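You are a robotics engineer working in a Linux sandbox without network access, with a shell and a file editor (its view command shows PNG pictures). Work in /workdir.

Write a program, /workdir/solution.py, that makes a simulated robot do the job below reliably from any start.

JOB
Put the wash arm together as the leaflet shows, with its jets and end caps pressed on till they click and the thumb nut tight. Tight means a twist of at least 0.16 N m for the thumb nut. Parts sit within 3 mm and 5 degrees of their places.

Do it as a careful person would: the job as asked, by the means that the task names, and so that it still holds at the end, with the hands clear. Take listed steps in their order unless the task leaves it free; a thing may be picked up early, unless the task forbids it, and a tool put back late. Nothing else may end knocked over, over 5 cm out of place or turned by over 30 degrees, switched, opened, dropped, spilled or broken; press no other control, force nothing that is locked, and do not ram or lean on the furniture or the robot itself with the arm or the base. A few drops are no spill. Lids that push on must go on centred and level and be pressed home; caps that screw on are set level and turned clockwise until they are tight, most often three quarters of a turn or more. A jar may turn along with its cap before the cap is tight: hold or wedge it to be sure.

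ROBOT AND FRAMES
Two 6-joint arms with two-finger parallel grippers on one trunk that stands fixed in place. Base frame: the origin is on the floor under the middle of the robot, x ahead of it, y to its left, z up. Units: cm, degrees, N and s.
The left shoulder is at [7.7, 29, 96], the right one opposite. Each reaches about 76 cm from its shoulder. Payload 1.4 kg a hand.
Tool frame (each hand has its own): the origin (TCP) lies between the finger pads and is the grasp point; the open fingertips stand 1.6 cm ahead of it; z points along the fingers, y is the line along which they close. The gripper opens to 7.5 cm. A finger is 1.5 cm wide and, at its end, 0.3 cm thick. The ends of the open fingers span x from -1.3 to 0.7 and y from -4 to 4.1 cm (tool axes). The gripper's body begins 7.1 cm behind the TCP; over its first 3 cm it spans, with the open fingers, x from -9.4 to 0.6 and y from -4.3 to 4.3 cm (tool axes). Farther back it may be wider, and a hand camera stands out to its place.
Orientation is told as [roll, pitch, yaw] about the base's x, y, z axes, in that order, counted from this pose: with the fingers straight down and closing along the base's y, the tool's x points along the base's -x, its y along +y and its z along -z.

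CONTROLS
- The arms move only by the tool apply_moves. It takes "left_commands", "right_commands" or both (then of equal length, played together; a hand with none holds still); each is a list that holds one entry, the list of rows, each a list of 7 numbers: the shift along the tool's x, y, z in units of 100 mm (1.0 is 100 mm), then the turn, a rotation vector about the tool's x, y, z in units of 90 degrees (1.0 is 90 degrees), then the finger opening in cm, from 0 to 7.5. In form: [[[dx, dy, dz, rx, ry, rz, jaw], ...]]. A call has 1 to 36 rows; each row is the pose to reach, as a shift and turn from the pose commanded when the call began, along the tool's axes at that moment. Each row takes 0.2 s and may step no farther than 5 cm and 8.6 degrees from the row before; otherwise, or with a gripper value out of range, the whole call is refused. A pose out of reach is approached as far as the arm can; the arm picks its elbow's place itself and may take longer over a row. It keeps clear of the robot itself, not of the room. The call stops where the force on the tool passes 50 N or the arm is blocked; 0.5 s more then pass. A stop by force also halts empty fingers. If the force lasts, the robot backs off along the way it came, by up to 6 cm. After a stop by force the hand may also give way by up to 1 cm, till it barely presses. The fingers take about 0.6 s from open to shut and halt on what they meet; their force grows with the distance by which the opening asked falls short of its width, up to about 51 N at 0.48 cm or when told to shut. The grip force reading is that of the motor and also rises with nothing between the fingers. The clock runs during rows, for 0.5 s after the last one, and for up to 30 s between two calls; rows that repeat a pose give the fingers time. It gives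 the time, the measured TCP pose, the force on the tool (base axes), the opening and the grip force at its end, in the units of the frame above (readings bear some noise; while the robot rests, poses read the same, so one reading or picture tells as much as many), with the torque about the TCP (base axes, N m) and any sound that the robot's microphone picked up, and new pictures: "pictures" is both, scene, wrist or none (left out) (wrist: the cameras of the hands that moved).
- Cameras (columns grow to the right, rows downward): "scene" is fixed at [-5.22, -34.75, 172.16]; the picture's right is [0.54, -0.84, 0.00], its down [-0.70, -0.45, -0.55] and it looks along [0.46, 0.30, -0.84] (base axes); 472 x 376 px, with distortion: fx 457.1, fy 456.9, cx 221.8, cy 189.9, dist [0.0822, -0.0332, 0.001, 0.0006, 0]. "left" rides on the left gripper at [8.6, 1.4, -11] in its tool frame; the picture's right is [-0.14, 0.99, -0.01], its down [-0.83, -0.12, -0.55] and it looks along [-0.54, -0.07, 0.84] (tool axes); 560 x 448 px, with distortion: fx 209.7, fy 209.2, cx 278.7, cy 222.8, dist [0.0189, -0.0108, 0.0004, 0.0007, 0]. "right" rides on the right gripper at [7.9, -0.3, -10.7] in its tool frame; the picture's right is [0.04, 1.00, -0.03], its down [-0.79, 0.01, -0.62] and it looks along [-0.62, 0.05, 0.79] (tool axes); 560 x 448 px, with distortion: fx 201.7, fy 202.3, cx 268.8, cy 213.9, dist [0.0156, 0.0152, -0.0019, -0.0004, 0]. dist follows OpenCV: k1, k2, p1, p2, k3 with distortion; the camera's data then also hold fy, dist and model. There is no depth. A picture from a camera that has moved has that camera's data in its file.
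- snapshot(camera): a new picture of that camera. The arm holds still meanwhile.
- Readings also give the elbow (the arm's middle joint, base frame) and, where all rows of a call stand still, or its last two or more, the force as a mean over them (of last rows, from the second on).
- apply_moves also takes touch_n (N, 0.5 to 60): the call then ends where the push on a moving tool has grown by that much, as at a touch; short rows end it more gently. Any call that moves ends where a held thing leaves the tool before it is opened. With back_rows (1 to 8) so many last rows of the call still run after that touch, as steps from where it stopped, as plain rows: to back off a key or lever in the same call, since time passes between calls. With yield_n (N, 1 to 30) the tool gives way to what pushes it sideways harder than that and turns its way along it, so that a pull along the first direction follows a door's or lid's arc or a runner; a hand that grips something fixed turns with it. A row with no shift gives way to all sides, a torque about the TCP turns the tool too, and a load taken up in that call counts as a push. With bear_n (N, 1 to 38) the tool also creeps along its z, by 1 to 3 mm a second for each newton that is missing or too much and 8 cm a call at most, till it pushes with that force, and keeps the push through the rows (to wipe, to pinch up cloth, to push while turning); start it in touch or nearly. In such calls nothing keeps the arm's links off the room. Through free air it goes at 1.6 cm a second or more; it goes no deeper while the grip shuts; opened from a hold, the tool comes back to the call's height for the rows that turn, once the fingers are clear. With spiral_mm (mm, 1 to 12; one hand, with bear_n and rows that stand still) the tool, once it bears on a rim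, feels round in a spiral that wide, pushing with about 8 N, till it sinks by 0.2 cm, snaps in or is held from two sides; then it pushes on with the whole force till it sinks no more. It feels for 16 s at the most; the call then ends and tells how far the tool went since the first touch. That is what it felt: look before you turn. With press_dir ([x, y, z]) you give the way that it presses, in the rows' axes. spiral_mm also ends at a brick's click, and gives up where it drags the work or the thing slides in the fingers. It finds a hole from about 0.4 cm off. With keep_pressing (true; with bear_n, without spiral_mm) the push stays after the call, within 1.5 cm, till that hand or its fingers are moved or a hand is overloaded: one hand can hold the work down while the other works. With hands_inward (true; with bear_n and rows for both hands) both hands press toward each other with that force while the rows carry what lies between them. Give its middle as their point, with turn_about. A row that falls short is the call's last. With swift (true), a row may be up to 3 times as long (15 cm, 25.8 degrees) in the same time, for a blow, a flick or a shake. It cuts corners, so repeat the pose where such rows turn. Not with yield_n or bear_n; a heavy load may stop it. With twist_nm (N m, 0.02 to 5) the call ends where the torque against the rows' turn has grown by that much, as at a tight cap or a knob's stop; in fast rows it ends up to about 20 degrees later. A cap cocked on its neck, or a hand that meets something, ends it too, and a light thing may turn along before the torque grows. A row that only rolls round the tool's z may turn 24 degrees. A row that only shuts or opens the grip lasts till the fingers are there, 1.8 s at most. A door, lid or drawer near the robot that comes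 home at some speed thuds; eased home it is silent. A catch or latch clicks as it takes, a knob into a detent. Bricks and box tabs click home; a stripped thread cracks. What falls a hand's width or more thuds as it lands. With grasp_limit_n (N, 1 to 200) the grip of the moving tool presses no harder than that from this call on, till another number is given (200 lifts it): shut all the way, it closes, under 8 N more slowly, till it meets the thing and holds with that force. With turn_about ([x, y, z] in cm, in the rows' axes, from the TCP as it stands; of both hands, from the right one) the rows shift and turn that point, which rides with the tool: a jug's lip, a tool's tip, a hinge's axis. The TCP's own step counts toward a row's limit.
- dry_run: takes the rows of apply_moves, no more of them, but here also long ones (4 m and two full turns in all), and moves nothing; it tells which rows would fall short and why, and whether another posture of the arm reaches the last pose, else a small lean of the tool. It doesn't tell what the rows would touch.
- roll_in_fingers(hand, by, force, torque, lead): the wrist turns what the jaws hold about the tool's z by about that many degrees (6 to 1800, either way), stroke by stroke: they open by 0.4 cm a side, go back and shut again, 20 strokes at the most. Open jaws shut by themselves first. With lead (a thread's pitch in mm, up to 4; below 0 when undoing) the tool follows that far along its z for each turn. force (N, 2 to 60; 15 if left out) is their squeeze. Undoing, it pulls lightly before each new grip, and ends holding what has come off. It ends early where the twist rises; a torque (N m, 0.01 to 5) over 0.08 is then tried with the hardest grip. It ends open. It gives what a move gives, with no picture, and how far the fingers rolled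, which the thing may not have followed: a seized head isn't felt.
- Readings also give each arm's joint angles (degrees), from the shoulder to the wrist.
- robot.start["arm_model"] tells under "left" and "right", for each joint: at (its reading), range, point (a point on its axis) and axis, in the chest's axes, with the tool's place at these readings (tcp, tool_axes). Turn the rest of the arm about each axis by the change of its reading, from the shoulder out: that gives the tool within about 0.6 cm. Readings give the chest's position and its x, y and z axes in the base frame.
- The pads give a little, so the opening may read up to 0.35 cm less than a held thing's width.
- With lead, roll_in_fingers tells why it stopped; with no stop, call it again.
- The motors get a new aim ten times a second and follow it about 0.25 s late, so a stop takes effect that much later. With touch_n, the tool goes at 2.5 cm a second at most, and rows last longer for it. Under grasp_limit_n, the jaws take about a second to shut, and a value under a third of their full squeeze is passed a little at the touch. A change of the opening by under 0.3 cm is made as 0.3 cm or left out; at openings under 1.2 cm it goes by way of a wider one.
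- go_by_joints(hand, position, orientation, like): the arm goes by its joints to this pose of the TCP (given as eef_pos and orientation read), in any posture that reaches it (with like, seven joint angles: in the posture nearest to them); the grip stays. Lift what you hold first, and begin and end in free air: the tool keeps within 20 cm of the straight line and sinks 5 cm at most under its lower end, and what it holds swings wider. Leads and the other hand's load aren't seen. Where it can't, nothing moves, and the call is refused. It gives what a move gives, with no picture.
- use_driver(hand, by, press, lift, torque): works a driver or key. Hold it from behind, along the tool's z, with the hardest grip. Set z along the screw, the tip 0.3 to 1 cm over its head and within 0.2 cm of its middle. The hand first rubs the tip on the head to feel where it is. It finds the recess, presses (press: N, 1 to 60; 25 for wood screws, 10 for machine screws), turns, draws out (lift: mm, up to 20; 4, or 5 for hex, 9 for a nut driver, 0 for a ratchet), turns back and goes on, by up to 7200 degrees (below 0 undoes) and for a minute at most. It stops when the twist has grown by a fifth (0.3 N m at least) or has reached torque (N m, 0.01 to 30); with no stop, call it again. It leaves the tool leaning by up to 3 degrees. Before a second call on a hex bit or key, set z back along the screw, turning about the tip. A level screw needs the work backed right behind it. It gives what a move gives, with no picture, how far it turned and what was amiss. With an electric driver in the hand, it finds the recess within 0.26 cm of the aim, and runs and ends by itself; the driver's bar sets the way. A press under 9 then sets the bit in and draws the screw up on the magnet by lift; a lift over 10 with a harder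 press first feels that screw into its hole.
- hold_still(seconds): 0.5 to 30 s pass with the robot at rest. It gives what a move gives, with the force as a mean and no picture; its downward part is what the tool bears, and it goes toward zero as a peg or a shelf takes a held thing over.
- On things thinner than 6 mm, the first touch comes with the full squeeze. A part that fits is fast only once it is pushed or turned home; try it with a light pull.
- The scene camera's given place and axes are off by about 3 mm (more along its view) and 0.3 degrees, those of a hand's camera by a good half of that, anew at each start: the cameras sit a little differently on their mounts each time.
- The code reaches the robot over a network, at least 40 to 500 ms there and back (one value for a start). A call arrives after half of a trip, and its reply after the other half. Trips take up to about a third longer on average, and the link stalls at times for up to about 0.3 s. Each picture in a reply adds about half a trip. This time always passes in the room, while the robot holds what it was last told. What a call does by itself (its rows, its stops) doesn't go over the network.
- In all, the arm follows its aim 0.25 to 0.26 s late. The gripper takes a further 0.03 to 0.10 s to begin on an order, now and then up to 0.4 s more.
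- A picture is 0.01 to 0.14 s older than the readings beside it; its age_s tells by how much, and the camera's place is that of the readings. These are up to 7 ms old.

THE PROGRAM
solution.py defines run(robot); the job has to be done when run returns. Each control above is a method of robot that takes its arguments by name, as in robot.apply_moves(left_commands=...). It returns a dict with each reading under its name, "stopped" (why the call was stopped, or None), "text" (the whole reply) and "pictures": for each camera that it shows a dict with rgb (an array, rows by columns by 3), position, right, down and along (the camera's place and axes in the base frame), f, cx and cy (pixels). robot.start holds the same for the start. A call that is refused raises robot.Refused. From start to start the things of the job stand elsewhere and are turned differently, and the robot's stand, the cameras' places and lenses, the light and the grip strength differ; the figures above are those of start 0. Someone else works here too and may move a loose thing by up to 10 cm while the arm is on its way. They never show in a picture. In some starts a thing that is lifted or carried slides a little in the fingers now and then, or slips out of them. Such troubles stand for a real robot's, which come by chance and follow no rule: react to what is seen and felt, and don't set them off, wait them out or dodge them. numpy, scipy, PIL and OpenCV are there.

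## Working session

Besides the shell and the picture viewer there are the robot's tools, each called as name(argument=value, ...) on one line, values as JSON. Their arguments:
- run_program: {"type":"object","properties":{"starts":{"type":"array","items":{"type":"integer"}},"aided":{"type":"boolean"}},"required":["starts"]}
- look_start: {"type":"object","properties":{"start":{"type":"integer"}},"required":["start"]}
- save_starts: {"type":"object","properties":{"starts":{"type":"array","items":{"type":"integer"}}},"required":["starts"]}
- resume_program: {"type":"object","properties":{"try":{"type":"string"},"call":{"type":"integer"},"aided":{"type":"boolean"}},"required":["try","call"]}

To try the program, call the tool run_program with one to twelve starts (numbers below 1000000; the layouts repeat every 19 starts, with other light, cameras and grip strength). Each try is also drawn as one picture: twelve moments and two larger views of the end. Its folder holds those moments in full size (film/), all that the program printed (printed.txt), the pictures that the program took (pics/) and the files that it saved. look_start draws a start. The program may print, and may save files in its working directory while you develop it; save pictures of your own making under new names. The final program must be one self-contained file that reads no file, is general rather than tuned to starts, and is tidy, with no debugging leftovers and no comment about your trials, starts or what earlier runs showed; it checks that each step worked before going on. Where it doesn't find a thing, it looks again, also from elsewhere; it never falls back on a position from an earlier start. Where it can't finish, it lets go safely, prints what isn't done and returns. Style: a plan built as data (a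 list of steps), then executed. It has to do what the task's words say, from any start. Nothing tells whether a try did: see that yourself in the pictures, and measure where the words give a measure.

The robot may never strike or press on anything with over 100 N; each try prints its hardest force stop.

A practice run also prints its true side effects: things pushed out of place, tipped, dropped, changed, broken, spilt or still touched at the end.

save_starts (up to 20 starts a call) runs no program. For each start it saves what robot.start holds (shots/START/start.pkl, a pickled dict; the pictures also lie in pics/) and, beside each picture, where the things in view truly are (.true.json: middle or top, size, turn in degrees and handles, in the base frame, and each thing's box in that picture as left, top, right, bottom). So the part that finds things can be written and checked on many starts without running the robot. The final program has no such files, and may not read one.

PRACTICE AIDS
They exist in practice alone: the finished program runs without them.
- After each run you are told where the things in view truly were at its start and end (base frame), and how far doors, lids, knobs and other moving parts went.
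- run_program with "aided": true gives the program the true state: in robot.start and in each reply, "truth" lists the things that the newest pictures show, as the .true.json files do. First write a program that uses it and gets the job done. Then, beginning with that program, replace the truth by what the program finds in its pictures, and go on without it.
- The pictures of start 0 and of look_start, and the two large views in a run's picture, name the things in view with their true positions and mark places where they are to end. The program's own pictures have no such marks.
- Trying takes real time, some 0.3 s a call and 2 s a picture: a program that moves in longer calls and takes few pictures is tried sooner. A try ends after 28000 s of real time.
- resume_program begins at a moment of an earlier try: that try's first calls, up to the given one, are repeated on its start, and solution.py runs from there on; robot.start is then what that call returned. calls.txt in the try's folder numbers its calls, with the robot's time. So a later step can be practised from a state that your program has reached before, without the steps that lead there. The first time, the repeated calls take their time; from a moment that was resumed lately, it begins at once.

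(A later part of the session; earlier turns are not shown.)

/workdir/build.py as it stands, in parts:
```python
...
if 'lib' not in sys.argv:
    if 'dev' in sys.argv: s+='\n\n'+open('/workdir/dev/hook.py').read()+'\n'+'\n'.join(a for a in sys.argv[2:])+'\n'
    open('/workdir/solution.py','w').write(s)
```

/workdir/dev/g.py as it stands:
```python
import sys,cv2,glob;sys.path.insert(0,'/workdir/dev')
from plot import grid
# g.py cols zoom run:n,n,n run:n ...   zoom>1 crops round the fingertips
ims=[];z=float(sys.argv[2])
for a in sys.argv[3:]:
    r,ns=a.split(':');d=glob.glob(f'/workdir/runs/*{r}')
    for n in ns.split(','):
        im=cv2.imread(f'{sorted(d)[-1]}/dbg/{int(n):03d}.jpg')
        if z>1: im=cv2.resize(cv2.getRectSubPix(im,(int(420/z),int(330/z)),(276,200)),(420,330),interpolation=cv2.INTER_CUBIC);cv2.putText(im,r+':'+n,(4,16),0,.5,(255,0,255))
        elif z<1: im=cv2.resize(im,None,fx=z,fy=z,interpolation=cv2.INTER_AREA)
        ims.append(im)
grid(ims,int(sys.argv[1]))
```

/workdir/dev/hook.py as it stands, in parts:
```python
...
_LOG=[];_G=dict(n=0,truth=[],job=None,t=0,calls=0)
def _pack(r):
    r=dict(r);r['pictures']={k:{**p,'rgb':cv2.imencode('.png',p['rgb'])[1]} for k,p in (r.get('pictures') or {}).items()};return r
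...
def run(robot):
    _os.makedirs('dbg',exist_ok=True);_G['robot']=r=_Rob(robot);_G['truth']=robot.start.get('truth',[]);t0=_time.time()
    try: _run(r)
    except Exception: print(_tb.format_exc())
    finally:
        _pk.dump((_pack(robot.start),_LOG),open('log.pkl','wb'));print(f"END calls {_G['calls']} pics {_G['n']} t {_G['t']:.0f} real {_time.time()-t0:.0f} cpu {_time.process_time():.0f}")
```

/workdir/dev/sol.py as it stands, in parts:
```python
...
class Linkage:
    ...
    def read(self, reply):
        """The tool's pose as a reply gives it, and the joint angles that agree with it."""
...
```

run_program(starts=[2,3,8,11,14,17], aided=true)

```text
start 2: the program ran to its end; ended at 365 s after 149 calls; force stops 0; side effects: none; picture: runs/015_start2/film.png
truly, at the start (base frame, cm): wash arm middle [50.8, 5.1, 79.2], turned 124.0 degrees; bearing sleeve middle [59.9, 34.8, 76.2], turned 95.0 degrees; rinse arm middle [59.3, 42.9, 76.1], turned 100.0 degrees; thrust ring middle [54.0, -25.9, 75.7], turned 128.0 degrees; wash jet middle [39.1, -18.1, 76.1], turned 53.0 degrees; wash jet middle [49.6, -27.2, 76.1], turned -10.0 degrees; wash jet middle [44.2, -20.1, 76.1], turned -132.0 degrees; wash jet middle [50.9, -17.0, 76.1], turned -40.0 degrees; wash jet middle [50.2, -21.3, 76.1], turned 17.0 degrees; wash jet middle [53.6, -32.1, 76.1], turned 76.0 degrees; wide jet middle [36.5, -21.1, 76.1], turned -154.0 degrees; wide jet middle [37.4, -24.6, 76.1], turned -97.0 degrees; end cap middle [42.7, -15.7, 75.9], turned -27.0 degrees; end cap middle [50.4, 36.8, 75.9], turned 47.0 degrees; thumb nut middle [69.6, 36.0, 76.0], turned 68.0 degrees; jet tray middle [46.5, -22.6, 75.4], turned -100.0 degrees
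truly, at the end (base frame, cm): wash arm middle [50.8, 5.1, 79.2], turned 124.0 degrees; bearing sleeve middle [59.9, 34.8, 76.2], turned 95.0 degrees; rinse arm middle [59.3, 42.9, 76.1], turned 100.0 degrees; thrust ring middle [54.0, -25.9, 75.7], turned 128.0 degrees; wash jet middle [46.5, 11.4, 77.5], turned 64.0 degrees; wash jet middle [49.6, -27.2, 76.1], turned -10.0 degrees; wash jet middle [48.0, 9.2, 77.5], turned -103.0 degrees; wash jet middle [45.0, 13.6, 77.5], turned 52.0 degrees; wash jet middle [53.5, 1.1, 77.5], turned 39.0 degrees; wash jet middle [53.6, -32.1, 76.1], turned 76.0 degrees; wide jet middle [36.5, -21.1, 76.1], turned -154.0 degrees; wide jet middle [37.4, -24.6, 76.1], turned -97.0 degrees; end cap middle [42.7, -15.7, 75.9], turned -27.0 degrees; end cap middle [50.4, 36.8, 75.9], turned 47.0 degrees; thumb nut middle [69.6, 36.0, 76.0], turned 68.0 degrees; jet tray middle [46.5, -22.6, 75.4], turned -100.0 degrees
3.75  1.15  4.01] w1.51 wash 6/0 parts 1/0 load 1/0 in[ 0.38 -0.01  2.11] rel[-4.95 -0.08  2.97] TRUE[-4.96 -0.03  3.05] tilt 0
  #67 c123 r click_on.bear pad[53.68  1.06  2.93] w1.51 wash 6/0 parts 1/0 load 1/0 in[ 0.37 -0.01  2.12] rel[-4.92 -0.06  1.89] TRUE[-4.91  0.05  1.95] tilt 0
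   HEARD snap call 126
[126 312s] leave wash jet@-4.8 R
  #68 c130 r leave.rise pad[53.56  1.04  4.23] w2.23 wash 4/3 parts 0/0
=== STEP 4 wash jet@-7.4 call 130 t 319 scale 1.023
[130 319s] pick R 22 wash jet[ 53.7 -32.    0.4]
  #69 c131 r pick.travel pad[ 53.54 -32.08   5.46] w3.02 wash 0/0 parts 3/0 off[-0.17 -0.09  4.14] 1/0
wash jet: the wash jet isn't where it was; trying again
[131 324s] recover
  #70 c133 r recover.rise pad[ 53.38 -32.08   8.81] w4.03 wash 0/0 parts 3/0
[133 328s] pick R 22 wash jet[ 53.7 -32.    0.4]
  #71 c134 r pick.travel pad[ 53.97 -32.1    6.71] w3.02 wash 0/0 parts 3/0 off[ 0.25 -0.11  5.39] 0/0
wash jet: the wash jet isn't where it was; trying again
[134 330s] recover
  #72 c136 r recover.rise pad[ 53.75 -32.08   9.92] w4.03 wash 0/0 parts 3/0
[136 335s] pick R 22 wash jet[ 53.7 -32.    0.4]
  #73 c137 r pick.travel pad[ 54.01 -32.08   6.59] w3.02 wash 0/0 parts 3/0 off[ 0.28 -0.08  5.27] 0/0
wash jet: the wash jet isn't where it was; trying again
[137 337s] recover
  #74 c139 r recover.rise pad[ 53.59 -32.13   9.65] w4.03 wash 0/0 parts 3/0
[139 341s] pick R 22 wash jet[ 53.7 -32.    0.4]
  #75 c140 r pick.travel pad[ 53.98 -32.11   6.55] w3.02 wash 0/0 parts 3/0 off[ 0.24 -0.1   5.23] 0/0
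wash jet: the wash jet isn't where it was; trying again
[140 344s] recover
  #76 c142 r recover.rise pad[ 53.67 -32.03   9.68] w4.03 wash 0/0 parts 3/0
[142 348s] pick R 22 wash jet[ 53.7 -32.    0.4]
  #77 c143 r pick.travel pad[ 54.02 -32.04   6.61] w3.02 wash 0/0 parts 3/0 off[ 0.28 -0.02  5.28] 0/0
wash jet: the wash jet isn't where it was; trying again
[143 350s] recover
  #78 c145 r recover.rise pad[ 53.86 -32.13   9.87] w4.03 wash 0/0 parts 3/0
[145 355s] pick R 22 wash jet[ 53.8 -32.    0.4]
  #79 c146 r pick.travel pad[ 54.14 -32.14   6.76] w3.02 wash 0/0 parts 3/0 off[ 0.38 -0.11  5.44] 0/0
wash jet: the wash jet isn't where it was; trying again
[146 357s] recover
  #80 c148 r recover.rise pad[ 53.81 -32.07   9.64] w4.03 wash 0/0 parts 3/0
Stopped: the wash jet could not be fitted. Not fitted: wash jet, wash jet, wide jet, wide jet, end cap, end cap, bearing sleeve, rinse arm, thrust ring, thumb nut.
END calls 149 pics 80 t 365 real 321 cpu 29

start 3: the program ran to its end; ended at 184 s after 68 calls; force stops 0; side effects: none; picture: runs/015_start3/film.png
truly, at the start (base frame, cm): wash arm middle [47.0, 23.6, 77.6], turned -90.0 degrees; bearing sleeve middle [30.9, 46.3, 74.9], turned -137.0 degrees; rinse arm middle [35.3, 56.4, 74.8], turned 104.0 degrees; thrust ring middle [46.9, -0.3, 74.5], turned 170.0 degrees; wash jet middle [41.8, -1.1, 74.8], turned -156.0 degrees; wash jet middle [42.5, -16.0, 74.8], turned -40.0 degrees; wash jet middle [47.4, -10.4, 74.8], turned -151.0 degrees; wash jet middle [52.0, -1.5, 74.8], turned -131.0 degrees; wash jet middle [51.6, -7.9, 74.8], turned -21.0 degrees; wash jet middle [55.7, -11.6, 74.8], turned -3.0 degrees; wide jet middle [44.1, -7.4, 74.8], turned 54.0 degrees; wide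 jet middle [60.9, -12.9, 74.8], turned 20.0 degrees; end cap middle [42.0, 49.9, 74.7], turned -90.0 degrees; end cap middle [60.5, -7.3, 74.7], turned 97.0 degrees; thumb nut middle [46.2, 54.5, 74.7], turned -33.0 degrees; jet tray middle [51.2, -7.5, 74.2], turned -83.0 degrees
truly, at the end (base frame, cm): wash arm middle [46.9, 23.6, 77.6], turned -90.0 degrees; bearing sleeve middle [30.9, 46.3, 74.9], turned -137.0 degrees; rinse arm middle [35.3, 56.4, 74.8], turned 104.0 degrees; thrust ring middle [46.9, -0.3, 74.5], turned 170.0 degrees; wash jet middle [46.9, 28.0, 76.0], turned -117.0 degrees; wash jet middle [42.5, -16.0, 74.8], turned -40.0 degrees; wash jet middle [47.4, -10.4, 74.8], turned -151.0 degrees; wash jet middle [52.0, -1.5, 74.8], turned -131.0 degrees; wash jet middle [51.6, -7.9, 74.8], turned -21.0 degrees; wide jet middle [44.1, -7.4, 74.8], turned 54.0 degrees; wide jet middle [60.9, -12.9, 74.8], turned 20.0 degrees; end cap middle [42.0, 49.9, 74.7], turned -90.0 degrees; end cap middle [60.5, -7.3, 74.7], turned 97.0 degrees; thumb nut middle [46.2, 54.5, 74.7], turned -33.0 degrees; rinse arm tray middle [39.3, 53.2, 74.2], turned -61.0 degrees; jet tray middle [51.2, -7.5, 74.2], turned -83.0 degrees
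.hover pad[51.87 -1.18  1.01] w2.87 wash 0/0 parts 5/1 off[ 0.17 -0.04 -0.15] 0/1
wash jet: the wash jet isn't where it was; trying again
[44 112s] recover
  #28 c46 l recover.rise pad[51.73 -0.99  4.45] w3.88 wash 0/0 parts 8/0
[46 116s] pick L 22 wash jet[51.9 -1.3  0.3]
  #29 c47 l pick.travel pad[51.9  -1.1   5.36] w2.87 wash 0/0 parts 8/0 off[0.08 0.14 4.18] 1/0
  #30 c48 l pick.hover pad[51.71 -1.35  3.27] w2.87 wash 0/0 parts 6/0 off[-0.12 -0.11  2.09] 1/0
  #31 c49 l pick.hover pad[51.8  -1.36  1.27] w2.87 wash 0/0 parts 5/1 off[-0.03 -0.12  0.08] 0/1
wash jet: the wash jet isn't where it was; trying again
[49 126s] recover
  #32 c51 l recover.rise pad[51.46 -1.19  4.4 ] w3.88 wash 0/0 parts 8/0
[51 131s] pick L 22 wash jet[51.8 -1.2  0.3]
  #33 c52 l pick.travel pad[51.4  -1.16  5.24] w2.87 wash 0/0 parts 7/0 off[-0.44  0.08  4.06] 1/0
  #34 c53 l pick.hover pad[51.93 -1.18  3.43] w2.87 wash 0/0 parts 6/0 off[0.09 0.06 2.24] 1/0
  #35 c54 l pick.hover pad[51.88 -1.23  1.27] w2.87 wash 0/0 parts 5/1 off[0.03 0.01 0.09] 0/1
wash jet: the wash jet isn't where it was; trying again
[54 141s] recover
  #36 c56 l recover.rise pad[51.51 -0.97  4.39] w3.88 wash 0/0 parts 8/0
[56 145s] pick L 22 wash jet[51.9 -1.2  0.3]
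  #37 c57 l pick.travel pad[51.76 -1.14  5.35] w2.87 wash 0/0 parts 8/0 off[-0.09  0.1   4.16] 1/0
  #38 c58 l pick.hover pad[51.9  -1.21  3.37] w2.87 wash 0/0 parts 6/0 off[0.04 0.03 2.19] 1/0
  #39 c59 l pick.hover pad[51.88 -1.12  1.02] w2.87 wash 0/0 parts 6/0 off[ 0.07  0.09 -0.22] 1/0
  #40 c60 l pick.hover pad[51.76 -1.06  1.07] w2.87 wash 0/0 parts 5/1 off[-0.06  0.15 -0.17] 0/1
wash jet: the wash jet isn't where it was; trying again
[60 159s] recover
  #41 c62 l recover.rise pad[51.35 -0.89  4.07] w3.88 wash 0/0 parts 8/0
[62 163s] pick L 22 wash jet[51.8 -1.2  0.4]
  #42 c63 l pick.travel pad[51.37 -0.91  4.86] w2.87 wash 0/0 parts 8/0 off[-0.45  0.3   3.62] 1/0
  #43 c64 l pick.hover pad[51.8  -1.1   2.76] w2.87 wash 0/0 parts 6/0 off[-0.02  0.1   1.53] 1/0
  #44 c65 l pick.hover pad[51.8  -1.25  1.41] w2.87 wash 0/0 parts 5/1 off[-0.02 -0.04  0.18] 0/1
wash jet: the wash jet isn't where it was; trying again
[65 174s] recover
  #45 c67 l recover.rise pad[51.45 -1.02  4.65] w3.88 wash 0/0 parts 9/0
Stopped: the wash jet could not be fitted. Not fitted: wash jet, wash jet, wash jet, wash jet, wash jet, wide jet, wide jet, end cap, end cap, bearing sleeve, rinse arm, thrust ring, thumb nut.
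END calls 68 pics 45 t 184 real 172 cpu 25

start 8: the program ran to its end; ended at 204 s after 66 calls; force stops 0; side effects: none; picture: runs/015_start8/film.png
truly, at the start (base frame, cm): wash arm middle [56.5, 6.1, 78.0], turned -109.0 degrees; bearing sleeve middle [46.4, 34.5, 74.9], turned 31.0 degrees; rinse arm middle [58.2, 40.7, 74.8], turned 87.0 degrees; thrust ring middle [55.9, 31.0, 74.4], turned 71.0 degrees; wash jet middle [43.8, -17.3, 74.8], turned 109.0 degrees; wash jet middle [36.2, -27.1, 74.8], turned 84.0 degrees; wash jet middle [47.5, -29.0, 74.8], turned 23.0 degrees; wash jet middle [52.5, -22.1, 74.8], turned 17.0 degrees; wash jet middle [49.7, -26.6, 74.8], turned -62.0 degrees; wash jet middle [37.2, -21.4, 74.8], turned 133.0 degrees; wide jet middle [52.8, -34.5, 74.8], turned 44.0 degrees; wide jet middle [46.5, -24.6, 74.8], turned 23.0 degrees; end cap middle [48.3, -18.3, 74.7], turned -159.0 degrees; end cap middle [57.1, -29.3, 74.7], turned -146.0 degrees; thumb nut middle [64.0, 34.0, 74.7], turned -108.0 degrees; jet tray middle [48.2, -25.2, 74.1], turned -111.0 degrees
truly, at the end (base frame, cm): wash arm middle [56.5, 6.1, 78.0], turned -109.0 degrees; bearing sleeve middle [46.4, 34.5, 74.9], turned 31.0 degrees; rinse arm middle [58.2, 40.7, 74.8], turned 87.0 degrees; thrust ring middle [55.9, 31.0, 74.4], turned 71.0 degrees; wash jet middle [43.0, 1.8, 74.4], turned 131.0 degrees; wash jet middle [36.2, -27.1, 74.8], turned 84.0 degrees; wash jet middle [47.5, -29.0, 74.8], turned 23.0 degrees; wash jet middle [52.5, -22.1, 74.8], turned 17.0 degrees; wash jet middle [49.7, -26.6, 74.8], turned -62.0 degrees; wash jet middle [37.2, -21.4, 74.8], turned 133.0 degrees; wide jet middle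 [52.8, -34.5, 74.8], turned 44.0 degrees; wide jet middle [46.5, -24.6, 74.8], turned 23.0 degrees; end cap middle [48.3, -18.3, 74.7], turned -159.0 degrees; end cap middle [57.1, -29.3, 74.7], turned -146.0 degrees; thumb nut middle [64.0, 34.0, 74.7], turned -108.0 degrees; jet tray middle [48.2, -25.2, 74.1], turned -111.0 degrees
.2   2.9 ] w3.11 wash 0/4 parts 1/0 off[0.08 0.04 1.96] 1/0
  #28 c43 l pick.hover pad[42.95  2.25  0.92] w3.11 wash 0/0 parts 0/1 off[-0.01  0.09 -0.02] 0/1
wash jet: the wash jet isn't where it was; trying again
[43 131s] recover
  #29 c45 l recover.rise pad[42.54  2.5   4.32] w4.11 wash 1/5 parts 3/0
[45 135s] pick L 22 wash jet[43.   2.2  0. ]
  #30 c46 l pick.travel pad[42.72  2.37  5.02] w3.11 wash 2/4 parts 4/1 off[-0.24  0.21  4.08] 1/0
  #31 c47 l pick.hover pad[42.94  2.    2.99] w3.11 wash 0/4 parts 1/0 off[-0.03 -0.16  2.05] 1/0
  #32 c48 l pick.hover pad[42.92  2.16  0.99] w3.11 wash 0/0 parts 0/1 off[-0.05  0.    0.05] 0/1
wash jet: the wash jet isn't where it was; trying again
[48 147s] recover
  #33 c50 l recover.rise pad[42.61  2.43  4.25] w4.11 wash 1/5 parts 3/0
[50 152s] pick L 22 wash jet[43.   2.2  0. ]
  #34 c51 l pick.travel pad[42.79  2.28  4.97] w3.11 wash 4/2 parts 4/1 off[-0.19  0.13  4.03] 1/0
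  #35 c52 l pick.hover pad[43.02  2.09  2.99] w3.11 wash 0/4 parts 1/0 off[ 0.03 -0.05  2.05] 1/0
  #36 c53 l pick.hover pad[43.07  2.06  0.97] w3.11 wash 0/0 parts 0/1 off[ 0.08 -0.09  0.03] 0/1
wash jet: the wash jet isn't where it was; trying again
[53 163s] recover
  #37 c55 l recover.rise pad[42.75  2.17  4.25] w4.11 wash 4/2 parts 2/0
[55 168s] pick L 22 wash jet[43.   2.2  0. ]
  #38 c56 l pick.travel pad[42.83  2.12  5.02] w3.11 wash 3/3 parts 4/1 off[-0.13 -0.06  4.08] 1/0
  #39 c57 l pick.hover pad[42.99  2.15  2.96] w3.11 wash 2/2 parts 1/0 off[ 0.05 -0.03  2.03] 1/0
  #40 c58 l pick.hover pad[42.83  2.26  0.86] w3.11 wash 0/0 parts 0/1 off[-0.11  0.07 -0.08] 0/1
wash jet: the wash jet isn't where it was; trying again
[58 179s] recover
  #41 c60 l recover.rise pad[42.56  2.47  4.25] w4.11 wash 6/0 parts 2/0
[60 184s] pick L 22 wash jet[42.9  2.2 -0. ]
  #42 c61 l pick.travel pad[42.46  2.55  4.84] w3.11 wash 5/1 parts 5/0 off[-0.49  0.36  3.91] 1/0
  #43 c62 l pick.hover pad[42.93  2.12  3.03] w3.11 wash 2/2 parts 1/0 off[-0.01 -0.07  2.09] 1/0
  #44 c63 l pick.hover pad[42.87  2.26  0.92] w3.11 wash 0/0 parts 0/1 off[-0.07  0.07 -0.01] 0/1
wash jet: the wash jet isn't where it was; trying again
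[63 194s] recover
  #45 c65 l recover.rise pad[42.63  2.49  4.21] w4.11 wash 5/0 parts 3/0
Stopped: the wash jet could not be fitted. Not fitted: wash jet, wash jet, wash jet, wash jet, wash jet, wash jet, wide jet, wide jet, end cap, end cap, bearing sleeve, rinse arm, thrust ring, thumb nut.
END calls 66 pics 45 t 204 real 155 cpu 21

start 11: the program ran to its end; ended at 197 s after 68 calls; force stops 0; side effects: none; picture: runs/015_start11/film.png
truly, at the start (base frame, cm): wash arm middle [45.5, 5.1, 79.0], turned -108.0 degrees; bearing sleeve middle [55.9, -24.6, 76.2], turned 170.0 degrees; rinse arm middle [41.7, 40.0, 76.1], turned 97.0 degrees; thrust ring middle [44.8, 30.1, 75.8], turned 98.0 degrees; wash jet middle [52.6, -32.1, 76.1], turned -116.0 degrees; wash jet middle [38.9, -35.7, 76.1], turned 160.0 degrees; wash jet middle [43.4, -28.9, 76.1], turned 30.0 degrees; wash jet middle [51.8, -20.1, 76.1], turned -93.0 degrees; wash jet middle [51.3, -27.7, 76.1], turned 124.0 degrees; wash jet middle [38.1, -27.3, 76.1], turned -68.0 degrees; wide jet middle [58.1, -28.7, 76.1], turned 88.0 degrees; wide jet middle [38.1, -20.6, 76.1], turned -5.0 degrees; end cap middle [43.9, -23.5, 76.0], turned 86.0 degrees; end cap middle [33.2, 28.1, 76.0], turned 73.0 degrees; thumb nut middle [49.5, 30.5, 76.0], turned 29.0 degrees; rinse arm tray middle [41.6, 34.3, 75.4], turned -86.0 degrees
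truly, at the end (base frame, cm): wash arm middle [45.5, 5.1, 79.0], turned -108.0 degrees; bearing sleeve middle [55.9, -24.6, 76.2], turned 170.0 degrees; rinse arm middle [41.7, 40.0, 76.1], turned 97.0 degrees; thrust ring middle [44.8, 30.1, 75.8], turned 98.0 degrees; wash jet middle [52.6, -32.1, 76.1], turned -116.0 degrees; wash jet middle [38.9, -35.7, 76.1], turned 160.0 degrees; wash jet middle [32.9, 6.7, 75.7], turned 80.0 degrees; wash jet middle [51.9, -20.1, 76.1], turned -93.0 degrees; wash jet middle [51.3, -27.7, 76.1], turned 124.0 degrees; wash jet middle [38.1, -27.3, 76.1], turned -68.0 degrees; wide jet middle [58.1, -28.7, 76.1], turned 88.0 degrees; wide jet middle [38.1, -20.6, 76.1], turned -5.0 degrees; end cap middle [43.9, -23.5, 76.0], turned 86.0 degrees; end cap middle [33.2, 28.1, 76.0], turned 73.0 degrees; thumb nut middle [49.5, 30.5, 76.0], turned 29.0 degrees; rinse arm tray middle [41.6, 34.3, 75.4], turned -86.0 degrees
sh 0/0 parts 5/0 off[-0.55 -0.69  4.25] 1/0
  #31 c39 r pick.hover pad[ 44.48 -30.58   3.09] w3.00 wash 0/0 parts 4/1 off[-0.21 -0.06  1.8 ] 0/1
wash jet: the wash jet isn't where it was; trying again
[39 111s] recover
  #32 c41 r recover.rise pad[ 44.33 -30.58   6.84] w4.00 wash 0/0 parts 6/0
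[41 116s] pick R 14 wash jet[ 52.9 -29.3   0.2]
  #33 c42 r pick.travel pad[ 52.97 -29.11   6.19] w3.00 wash 0/0 parts 0/6 off[0.03 0.17 5.13] 0/1
wash jet: the wash jet isn't where it was; trying again
[42 118s] recover
  #34 c44 r recover.rise pad[ 52.43 -28.68   9.05] w4.00 wash 0/0 parts 3/3
[44 123s] pick R 14 wash jet[ 53.  -29.4   0.2]
  #35 c45 r pick.travel pad[ 53.15 -29.19   5.73] w3.00 wash 0/0 parts 2/4 off[0.21 0.12 4.69] 0/1
wash jet: the wash jet isn't where it was; trying again
[45 126s] recover
  #36 c47 r recover.rise pad[ 53.09 -29.38   8.89] w4.00 wash 0/0 parts 3/0
[47 131s] pick R 14 wash jet[ 44.1 -30.3   0.4]
  #37 c48 r pick.travel pad[ 43.92 -30.55   5.24] w3.00 wash 0/1 parts 4/0 off[-0.17 -0.31  3.72] 1/0
  #38 c49 r pick.hover pad[ 43.84 -30.35   3.13] w3.00 wash 0/0 parts 4/0 off[-0.35 -0.12  1.84] 1/0
  #39 c50 r pick.hover pad[ 44.4  -30.24   1.71] w3.00 wash 0/0 parts 5/0 off[ 0.19 -0.03  0.42] 1/0
  #40 c51 r pick.hover pad[ 44.36 -30.24   1.71] w3.00 wash 0/0 parts 5/0 off[ 0.14 -0.03  0.42] 1/0
  #41 c52 r pick.hover pad[ 44.36 -30.24   1.69] w3.00 wash 0/0 parts 5/0 off[ 0.14 -0.03  0.4 ] 1/0
  #42 c54 r pick.look pad[ 44.46 -30.17   1.72] w1.41 wash 0/0 parts 3/0 off[ 0.24 -0.    0.43] 0/0
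[55 156s] hand_over R 14 L 14
  #43 c56 r hand_over.travel pad[37.6   1.4   8.19] w1.41 wash 2/4 parts 4/5 load 1/0 in[0.53 0.02 2.38] rel[-4.63  7.62  6.87] TRUE[-5.71 10.45  5.9 ] tilt 3
  #44 c58 r hand_over.hover pad[36.9   5.46  2.18] w1.41 wash 1/2 parts 1/2 load 0/1 in[0.53 0.02 2.37] rel[-0.97  9.48  0.87] TRUE[-2.37 12.48  0.1 ] tilt 2
  #45 c63 r hand_over.rise pad[35.82  5.88  5.89] w4.31 wash 1/4 parts 7/1
[63 178s] pick L 14 wash jet[36.8  5.1  0.3]
  #46 c65 l pick.travel pad[37.04  5.05  6.25] w3.00 wash 7/0 parts 3/0 off[3.76 0.1  5.06] 1/0
wash jet: the wash jet isn't where it was; trying again
[65 188s] recover
  #47 c67 l recover.rise pad[36.71  5.2   9.63] w4.00 wash 7/0 parts 3/0
Stopped: the wash jet could not be fitted. Not fitted: wash jet, wash jet, wash jet, wash jet, wash jet, wash jet, wide jet, wide jet, end cap, end cap, bearing sleeve, rinse arm, thrust ring, thumb nut.
END calls 68 pics 47 t 197 real 193 cpu 23

start 14: the program ran to its end; ended at 6 s after 3 calls; force stops 0; side effects: none; picture: runs/015_start14/film.png
truly, at the start (base frame, cm): wash arm middle [50.5, -0.6, 77.6], turned -78.0 degrees; bearing sleeve middle [51.0, 26.9, 74.7], turned 68.0 degrees; rinse arm middle [48.0, 35.3, 74.6], turned 118.0 degrees; thrust ring middle [58.9, -29.3, 74.3], turned -21.0 degrees; wash jet middle [42.4, -29.6, 74.6], turned 10.0 degrees; wash jet middle [40.0, -35.0, 74.6], turned -50.0 degrees; wash jet middle [41.4, -22.2, 74.6], turned 14.0 degrees; wash jet middle [53.6, -26.4, 74.6], turned 6.0 degrees; wash jet middle [52.0, -29.5, 74.6], turned -105.0 degrees; wash jet middle [56.3, -35.7, 74.6], turned 110.0 degrees; wide jet middle [46.7, -30.3, 74.6], turned 105.0 degrees; wide jet middle [50.5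, -33.5, 74.6], turned 142.0 degrees; end cap middle [46.5, -24.6, 74.5], turned -47.0 degrees; end cap middle [43.0, 25.9, 74.5], turned -112.0 degrees; thumb nut middle [56.7, 34.0, 74.5], turned -127.0 degrees; rinse arm tray middle [49.0, 32.6, 73.9], turned -70.0 degrees
truly, at the end (base frame, cm): wash arm middle [50.5, -0.6, 77.6], turned -78.0 degrees; bearing sleeve middle [51.0, 26.9, 74.7], turned 68.0 degrees; rinse arm middle [48.0, 35.3, 74.6], turned 118.0 degrees; thrust ring middle [58.9, -29.3, 74.3], turned -21.0 degrees; wash jet middle [42.4, -29.6, 74.6], turned 10.0 degrees; wash jet middle [40.0, -35.0, 74.6], turned -50.0 degrees; wash jet middle [41.4, -22.2, 74.6], turned 14.0 degrees; wash jet middle [53.6, -26.4, 74.6], turned 6.0 degrees; wash jet middle [52.0, -29.5, 74.6], turned -105.0 degrees; wash jet middle [56.3, -35.7, 74.6], turned 110.0 degrees; wide jet middle [46.7, -30.3, 74.6], turned 105.0 degrees; wide jet middle [50.5, -33.5, 74.6], turned 142.0 degrees; end cap middle [46.5, -24.6, 74.5], turned -47.0 degrees; end cap middle [43.0, 25.9, 74.5], turned -112.0 degrees; thumb nut middle [56.7, 34.0, 74.5], turned -127.0 degrees; rinse arm tray middle [49.0, 32.6, 73.9], turned -70.0 degrees
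  #1 c0 l survey pad[30.56 38.34 22.01] w7.50 parts 0/0
  #2 c0 r survey pad[ 26.63 -28.94  27.12] w7.50 parts 1/0
Stopped: the right hand can't reach a place. Not fitted: wash jet, wash jet, wash jet, wash jet, wash jet, wash jet, wide jet, wide jet, end cap, end cap, bearing sleeve, rinse arm, thrust ring, thumb nut.
Traceback (most recent call last):
  File "solution.py", line 1546, in run
    try: _run(r)
         ~~~~^^^
  File "solution.py", line 1466, in run
    job.park(arm)
    ~~~~~~~~^^^^^
  File "solution.py", line 1164, in park
    arm.travel(stance(arm.links.base + 22 * direction(azimuth) + 22 * UP, azimuth, 0))
    ~~~~~~~~~~^^^^^^^^^^^^^^^^^^^^^^^^^^^^^^^^^^^^^^^^^^^^^^^^^^^^^^^^^^^^^^^^^^^^^^^^
  File "solution.py", line 991, in travel
    self.play([self.nearest(self.overhead(self.tool(), 6))])
               ~~~~~~~~~~~~^^^^^^^^^^^^^^^^^^^^^^^^^^^^^^^
  File "solution.py", line 919, in nearest
    raise Trouble(f"the {self.side} hand can't reach a place")
<run_path>.Trouble: the right hand can't reach a place

END calls 3 pics 2 t 6 real 6 cpu 3

start 17: the program ran to its end; ended at 405 s after 162 calls; force stops 0; side effects: none; picture: runs/015_start17/film.png
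truly, at the start (base frame, cm): wash arm middle [41.2, 15.6, 78.7], turned -100.0 degrees; bearing sleeve middle [33.7, -11.3, 76.0], turned 133.0 degrees; rinse arm middle [45.1, 47.7, 75.9], turned 63.0 degrees; thrust ring middle [40.7, -19.1, 75.6], turned -137.0 degrees; wash jet middle [37.6, -16.1, 75.8], turned -47.0 degrees; wash jet middle [28.5, -9.8, 75.8], turned -43.0 degrees; wash jet middle [30.2, -14.0, 75.8], turned -65.0 degrees; wash jet middle [36.8, -20.2, 75.8], turned 114.0 degrees; wash jet middle [26.0, -13.8, 75.8], turned -122.0 degrees; wash jet middle [42.7, -23.7, 75.8], turned -145.0 degrees; wide jet middle [25.1, -21.0, 75.8], turned 143.0 degrees; wide jet middle [37.6, -9.8, 75.8], turned 96.0 degrees; end cap middle [32.4, 45.8, 75.7], turned 137.0 degrees; end cap middle [42.5, 41.4, 75.7], turned 66.0 degrees; thumb nut middle [50.0, 40.2, 75.8], turned 66.0 degrees; jet tray middle [34.4, -16.9, 75.2], turned -103.0 degrees
truly, at the end (base frame, cm): wash arm middle [38.1, 15.1, 78.7], turned -102.0 degrees; bearing sleeve middle [33.7, -11.3, 76.0], turned 133.0 degrees; rinse arm middle [45.1, 47.7, 75.9], turned 63.0 degrees; thrust ring middle [40.7, -19.1, 75.6], turned -137.0 degrees; wash jet middle [40.1, 24.4, 77.2], turned -5.0 degrees; wash jet middle [30.9, -11.7, 75.8], turned -59.0 degrees; wash jet middle [39.6, 22.0, 77.2], turned -6.0 degrees; wash jet middle [26.2, 10.2, 75.4], turned 160.0 degrees; wash jet middle [39.1, 19.6, 77.2], turned -76.0 degrees; wash jet middle [42.7, -23.7, 75.8], turned -145.0 degrees; wide jet middle [25.1, -21.0, 75.8], turned 143.0 degrees; wide jet middle [37.6, -9.8, 75.8], turned 96.0 degrees; end cap middle [32.4, 45.8, 75.7], turned 137.0 degrees; end cap middle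 [42.5, 41.4, 75.7], turned 66.0 degrees; thumb nut middle [50.0, 40.2, 75.8], turned 66.0 degrees; jet tray middle [34.4, -16.9, 75.2], turned -103.0 degrees
] TRUE[-6.6 -1.2  2.5] tilt 2
  #77 c136 r line_up.hover pad[37.72  9.58  3.83] w1.36 wash 2/7 parts 1/0 load 1/0 in[ 0.29 -0.03  1.9 ] rel[-4.49 -0.07  3.03] TRUE[-6.34 -0.94  2.1 ] tilt 1
  #78 c138 r line_up.look pad[37.83  9.68  3.86] w1.36 wash 2/7 parts 1/0 load 1/0 in[ 0.29 -0.03  1.9 ] rel[-4.36 -0.16  3.06] TRUE[-6.22 -1.02  2.1 ] tilt 1
  #79 c140 r line_up.look pad[37.82  9.7   3.94] w1.36 wash 2/7 parts 0/1 load 0/0 in[ 0.29 -0.03  1.9 ] rel[-4.35 -0.16  3.14] TRUE[-6.22 -1.02  2.2 ] tilt 1
  #80 c142 r click_on.bear pad[37.78  9.66  3.36] w1.36 wash 3/6 parts 1/0 load 1/0 in[ 0.3  -0.03  1.89] rel[-4.3  -0.29  2.56] TRUE[-6.22 -1.02  1.8 ] tilt 1
  #81 c143 r click_on.rise pad[37.76  9.38  4.12] w1.36 wash 1/9 parts 1/1 load 1/0 in[ 0.3  -0.03  1.89] rel[-4.58 -0.33  3.33] TRUE[-6.52 -1.08  2.4 ] tilt 1
wash jet: the wash jet doesn't find its seat; trying again
[143 347s] recover
  #82 c144 r recover.rise pad[37.6   9.06  7.01] w1.36 wash 6/4 parts 2/7 load 1/0 in[ 0.29 -0.03  1.89] rel[-7.41 -0.25  6.22] TRUE[-6.76 -0.92  5.5 ] tilt 2
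[144 350s] hand_over R 22 R 14
  #83 c145 r hand_over.travel pad[28.19  7.88  6.38] w1.36 wash 5/0 parts 1/0 load 1/0 in[ 0.29 -0.03  1.89] rel[-10.73   8.51   5.59] TRUE[-9.51  8.2   4.8 ] tilt 2
  #84 c147 r hand_over.hover pad[26.35 10.73  1.69] w1.36 wash 4/1 parts 1/0 load 1/0 in[ 0.29 -0.03  1.89] rel[-8.34 10.94  0.9 ] TRUE[-7.27 10.62  0.  ] tilt 0
  #85 c152 r hand_over.rise pad[26.4  10.54  4.93] w4.36 wash 5/0 parts 1/0
[152 370s] pick L 14 wash jet[26.8 11.3  0. ]
  #86 c154 l pick.travel pad[26.99 11.7   5.73] w2.92 wash 3/2 parts 2/1 off[0.57 0.24 4.85] 0/1
wash jet: the wash jet isn't where it was; trying again
[154 379s] recover
  #87 c156 l recover.rise pad[26.96 11.83  9.17] w3.92 wash 4/3 parts 2/1
[156 383s] pick L 14 wash jet[25.6  9.2  0.2]
  #88 c157 l pick.travel pad[25.89  9.38  5.98] w2.92 wash 3/2 parts 1/1 off[0.25 0.18 5.  ] 1/0
  #89 c158 l pick.hover pad[25.59  9.19  2.79] w2.92 wash 3/2 parts 2/1 off[-0.06  0.01  1.84] 1/0
  #90 c159 l pick.hover pad[25.7   9.18  0.9 ] w2.92 wash 3/1 parts 0/1 off[ 0.04  0.01 -0.04] 0/1
wash jet: the wash jet isn't where it was; trying again
[159 394s] recover
  #91 c161 l recover.rise pad[25.5   9.38  4.73] w3.92 wash 3/2 parts 1/0
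Stopped: the wash jet could not be fitted. Not fitted: wash jet, wash jet, wash jet, wide jet, wide jet, end cap, end cap, bearing sleeve, rinse arm, thrust ring, thumb nut.
END calls 162 pics 91 t 405 real 423 cpu 58
```

```bash
cd /workdir && python3 - <<'E'
s=open('dev/hook.py').read()
s=s.replace("def _pack(r):","""_print=print
def print(*a):
    with open('trace.txt','a') as f: _print(*a,file=f)
    if str(a[0]).startswith(('END','Stopped','Traceback')): _print(str(a[0])[-500:])
def _pack(r):""")
s=s.replace("_os.makedirs('dbg',exist_ok=True);","_os.makedirs('dbg',exist_ok=True);open('trace.txt','w');")
open('dev/hook.py','w').write(s)
E
python3 dev/g.py 4 2 015_start2:69,71 015_start3:30,31 015_start8:27,28 015_start17:89,90; head -34 runs/015_start11/printed.txt | cut -c1-130
```

```text
  #1 c0 l survey pad[28.52 43.11 21.84] w7.50 parts 1/0
  #2 c0 r survey pad[ 23.7  -49.04  21.85] w7.50 parts 1/0
  #3 c6 l look_at.travel pad[35.13 18.   17.72] w0.00 wash 10/0 parts 2/0
  #4 c7 l look_at.travel pad[45.02  3.66 15.89] w0.00 wash 10/0 parts 4/0
  #5 c8 l look_at.travel pad[34.44 30.62 16.59] w0.00 wash 6/0 parts 9/1
  #6 c9 l look_at.travel pad[42.43 33.88 17.04] w0.00 wash 5/0 parts 6/1
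  #7 c10 l look_at.travel pad[35.63 18.48 16.92] w0.00 wash 10/0 parts 7/0
  #8 c12 r look_at.travel pad[ 34.33 -22.95  20.15] w0.00 wash 4/3 parts 7/0
  #9 c13 r look_at.travel pad[ 42.48 -26.89  16.59] w0.00 wash 5/3 parts 4/4
  #10 c14 r look_at.travel pad[34.88 -8.77 16.5 ] w0.00 wash 7/3 parts 2/0
  #11 c15 r look_at.travel pad[ 34.48 -33.35  17.32] w0.00 wash 4/1 parts 9/0
  #12 c16 r look_at.travel pad[ 31.8  -19.16  17.03] w0.00 wash 6/1 parts 7/0
  #13 c17 r look_at.travel pad[ 50.04 -18.34  16.9 ] w0.00 wash 6/4 parts 1/1
  #14 c19 l look_at.travel pad[32.74 39.9  17.5 ] w0.00 wash 3/0 parts 8/2
  #15 c20 l look_at.travel pad[34.14 31.26 16.93] w0.00 wash 6/0 parts 9/1
  #16 c21 l look_at.travel pad[49.59 25.95 17.27] w0.00 wash 5/0 parts 5/0
=== STEP 0 wash jet@4.8 call 21 t 58 scale 0.985
  #17 c22 l look_at.travel pad[34.26 29.33 16.96] w0.00 wash 8/0 parts 10/0
  #18 c23 l look_at.travel pad[42.58 33.71 17.11] w0.00 wash 5/0 parts 6/1
  #19 c24 l look_at.travel pad[35.52 17.84 17.05] w0.00 wash 10/0 parts 7/0
  #20 c25 l look_at.travel pad[32.55 39.35 16.98] w0.00 wash 3/0 parts 9/1
  #21 c26 l look_at.travel pad[34.16 31.56 16.97] w0.00 wash 6/0 parts 9/1
  #22 c27 l look_at.travel pad[49.62 25.86 17.28] w0.00 wash 5/0 parts 5/0
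  #23 c29 r look_at.travel pad[ 33.24 -22.1   17.65] w0.00 wash 6/1 parts 8/1
[29 81s] pick R 18 wash jet[ 39.6 -29.8   0.3]
  #24 c30 r pick.travel pad[ 38.63 -29.07   6.4 ] w3.00 wash 1/4 parts 5/0 off[-6.44  2.69  5.19] 0/0
wash jet: the wash jet isn't where it was; trying again
[30 84s] recover
  #25 c32 r recover.rise pad[ 38.71 -28.93   9.85] w4.00 wash 1/5 parts 5/1
[32 89s] pick R 22 wash jet[ 53.6 -28.1   0.3]
  #26 c33 r pick.travel pad[ 53.25 -28.53   5.93] w3.00 wash 0/0 parts 0/0 off[-7.95  4.27  4.72] 0/0
wash jet: the wash jet isn't where it was; trying again
[33 93s] recover
  #27 c35 r recover.rise pad[ 52.92 -28.58   9.1 ] w4.00 wash 0/0 parts 0/0
```

View /workdir/v/a.png

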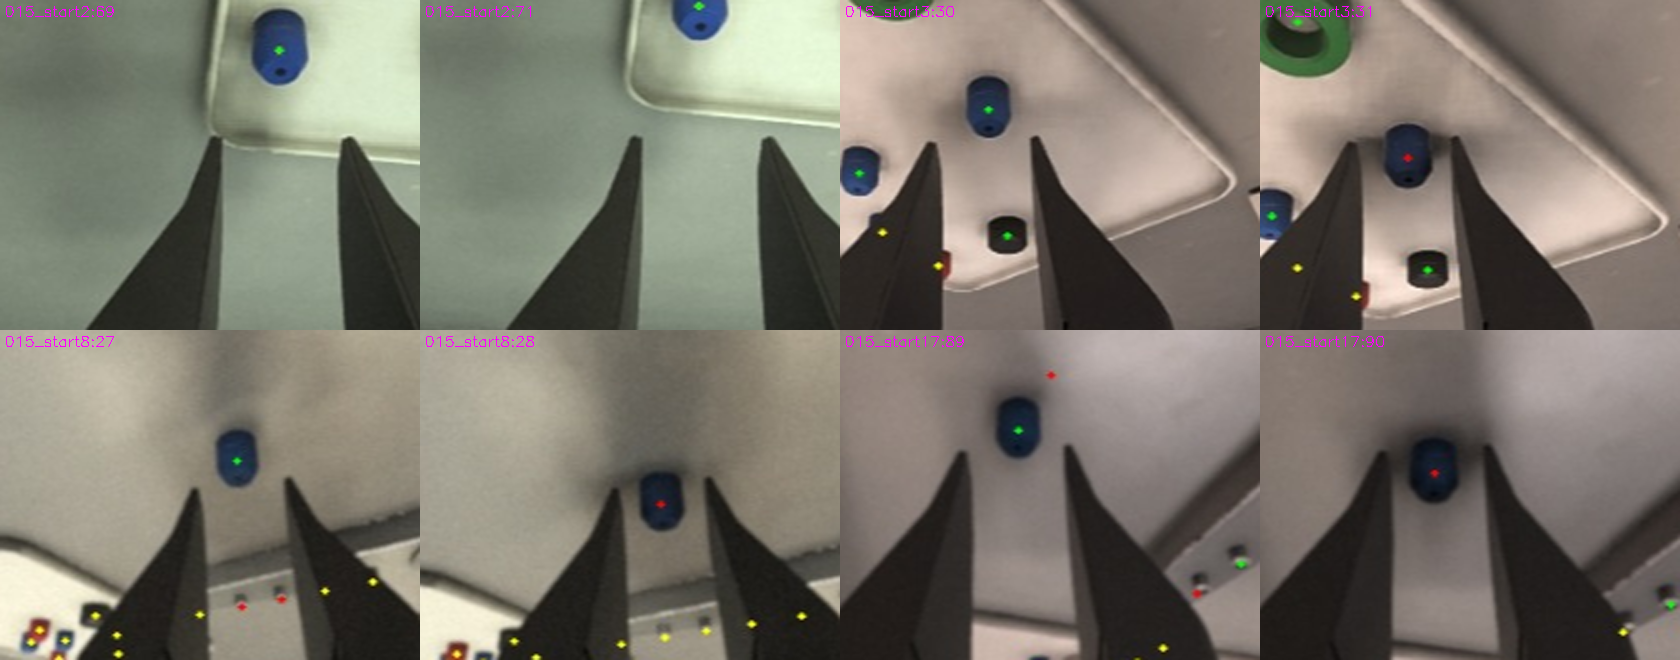

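```bash
cd /workdir && sed -n '1,200p' runs/015_start17/printed.txt | grep -v "pick\.\(hover\|look\)" | cut -c1-170 | sed 's/in\[[^]]*\]//; s/ w[0-9.]* / /' | awk 'NR<14 || (NR>58 && NR<84)'; python3 dev/g.py 3 1 015_start11:2,8,9 015_start17:64,65,66
```

```text
  #1 c0 l survey pad[34.83 23.33 23.91] wash 10/0 parts 8/0
  #2 c0 r survey pad[25.72 -6.62 25.3 ] wash 6/0 parts 7/0
  #3 c6 l look_at.travel pad[41.18 14.44 16.29] wash 10/0 parts 2/0
  #4 c7 l look_at.travel pad[30.78 41.35 16.88] wash 4/0 parts 9/0
  #5 c8 l look_at.travel pad[37.34 44.7  16.88] wash 3/0 parts 10/0
  #6 c9 l look_at.travel pad[33.89 29.15 16.87] wash 10/0 parts 10/0
  #7 c11 r look_at.travel pad[ 26.01 -11.1   17.19] wash 3/0 parts 10/0
  #8 c12 r look_at.travel pad[ 36.92 -15.04  17.27] wash 6/1 parts 9/0
=== STEP 0 wash jet@4.8 call 12 t 27 scale 0.975
[12 27s] pick L 14 wash jet[ 25.6 -12.9   0.3]
  #9 c14 l pick.travel pad[ 25.61 -12.95   6.13] wash 0/0 parts 4/8 off[ 0.01 -0.04  4.92] 0/1
wash jet: the wash jet isn't where it was; trying again
[14 36s] recover
  #45 c78 r pick.travel pad[ 35.83 -20.59   6.21] wash 1/4 parts 5/1 off[ 0.24 -0.14  5.03] 1/0
wash jet: the wash jet isn't where it was; trying again
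[79 204s] recover
  #47 c81 r recover.rise pad[ 35.16 -20.68   6.88] wash 4/1 parts 6/2
[81 209s] pick R 18 wash jet[ 41.1 -23.8   0.3]
  #48 c82 r pick.travel pad[ 40.89 -23.53   6.04] wash 0/0 parts 2/4 off[-0.49  0.23  4.96] 1/0
wash jet: the wash jet isn't where it was; trying again
[84 220s] recover
  #51 c86 r recover.rise pad[ 41.13 -24.04   4.66] wash 0/0 parts 4/0
[86 224s] pick R 18 wash jet[ 35.8 -20.6   0.2]
  #52 c87 r pick.travel pad[ 36.15 -20.92   5.49] wash 1/4 parts 6/0 off[ 0.3  -0.34  4.46] 1/0
[92 239s] click_on wash jet@-4.8 R 21
  #56 c93 r carry_to.travel pad[38.34 10.84  6.  ] wash 5/5 parts 1/4 load 1/0  rel[-3.79  0.44  5.15] TRUE[-5.83 -0.01  4.7 ] tilt 1
  #57 c94 r line_up.hover pad[38.75 10.42  3.99] wash 2/7 parts 1/1 load 1/0  rel[-4.14  0.02  3.15] TRUE[-6.25 -0.77  2.4 ] tilt 1
  #58 c96 r line_up.look pad[38.92 10.2   3.92] wash 3/6 parts 0/1 load 0/0  rel[-4.34 -0.19  3.09] TRUE[-6.44 -0.89  2.3 ] tilt 2
  #59 c99 r line_up.look pad[38.87 10.14  3.84] wash 2/7 parts 1/1 load 1/0  rel[-4.41 -0.13  3.01] TRUE[-6.44 -0.89  2.2 ] tilt 2
  #60 c101 r click_on.bear pad[38.86  9.98  3.33] wash 3/6 parts 1/0 load 1/0  rel[-4.43 -0.32  2.51] TRUE[-6.54 -0.9   1.8 ] tilt 3
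  #61 c102 r click_on.rise pad[38.89  9.7   4.07] wash 2/7 parts 0/1 load 0/0  rel[-4.69 -0.4   3.26] TRUE[-6.71 -1.14  2.4 ] tilt 3
  #62 c104 r line_up.hover pad[38.86  9.99  3.95] wash 3/6 parts 0/1 load 0/0  rel[-4.36 -0.38  3.13] TRUE[-6.3  -1.19  2.3 ] tilt 2
  #63 c106 r line_up.look pad[38.66 10.02  3.91] wash 2/7 parts 1/1 load 1/0  rel[-4.37 -0.16  3.09] TRUE[-6.32 -0.99  2.2 ] tilt 1
  #64 c108 r click_on.bear pad[38.54  9.87  3.32] wash 3/6 parts 1/0 load 1/0  rel[-4.4  -0.28  2.5 ] TRUE[-6.54 -0.92  1.8 ] tilt 1
  #65 c109 r click_on.rise pad[38.7   9.79  4.47] wash 2/8 parts 1/1 load 1/0  rel[-4.44 -0.5   3.66] TRUE[-6.37 -1.31  2.8 ] tilt 1
  #66 c110 r line_up.hover pad[38.25  9.84  3.61] wash 2/7 parts 0/0 load 0/0  rel[-4.41 -0.06  2.79] TRUE[-6.32 -1.01  1.8 ] tilt 1
  #67 c114 r line_up.look pad[38.28  9.83  3.61] wash 2/7 parts 1/0 load 1/0  rel[-4.41 -0.1   2.8 ] TRUE[-6.32 -1.01  1.8 ] tilt 1
  #68 c116 r line_up.look pad[38.28  9.8   3.66] wash 2/7 parts 1/0 load 1/0  rel[-4.43 -0.12  2.85] TRUE[-6.32 -1.01  1.9 ] tilt 1
```

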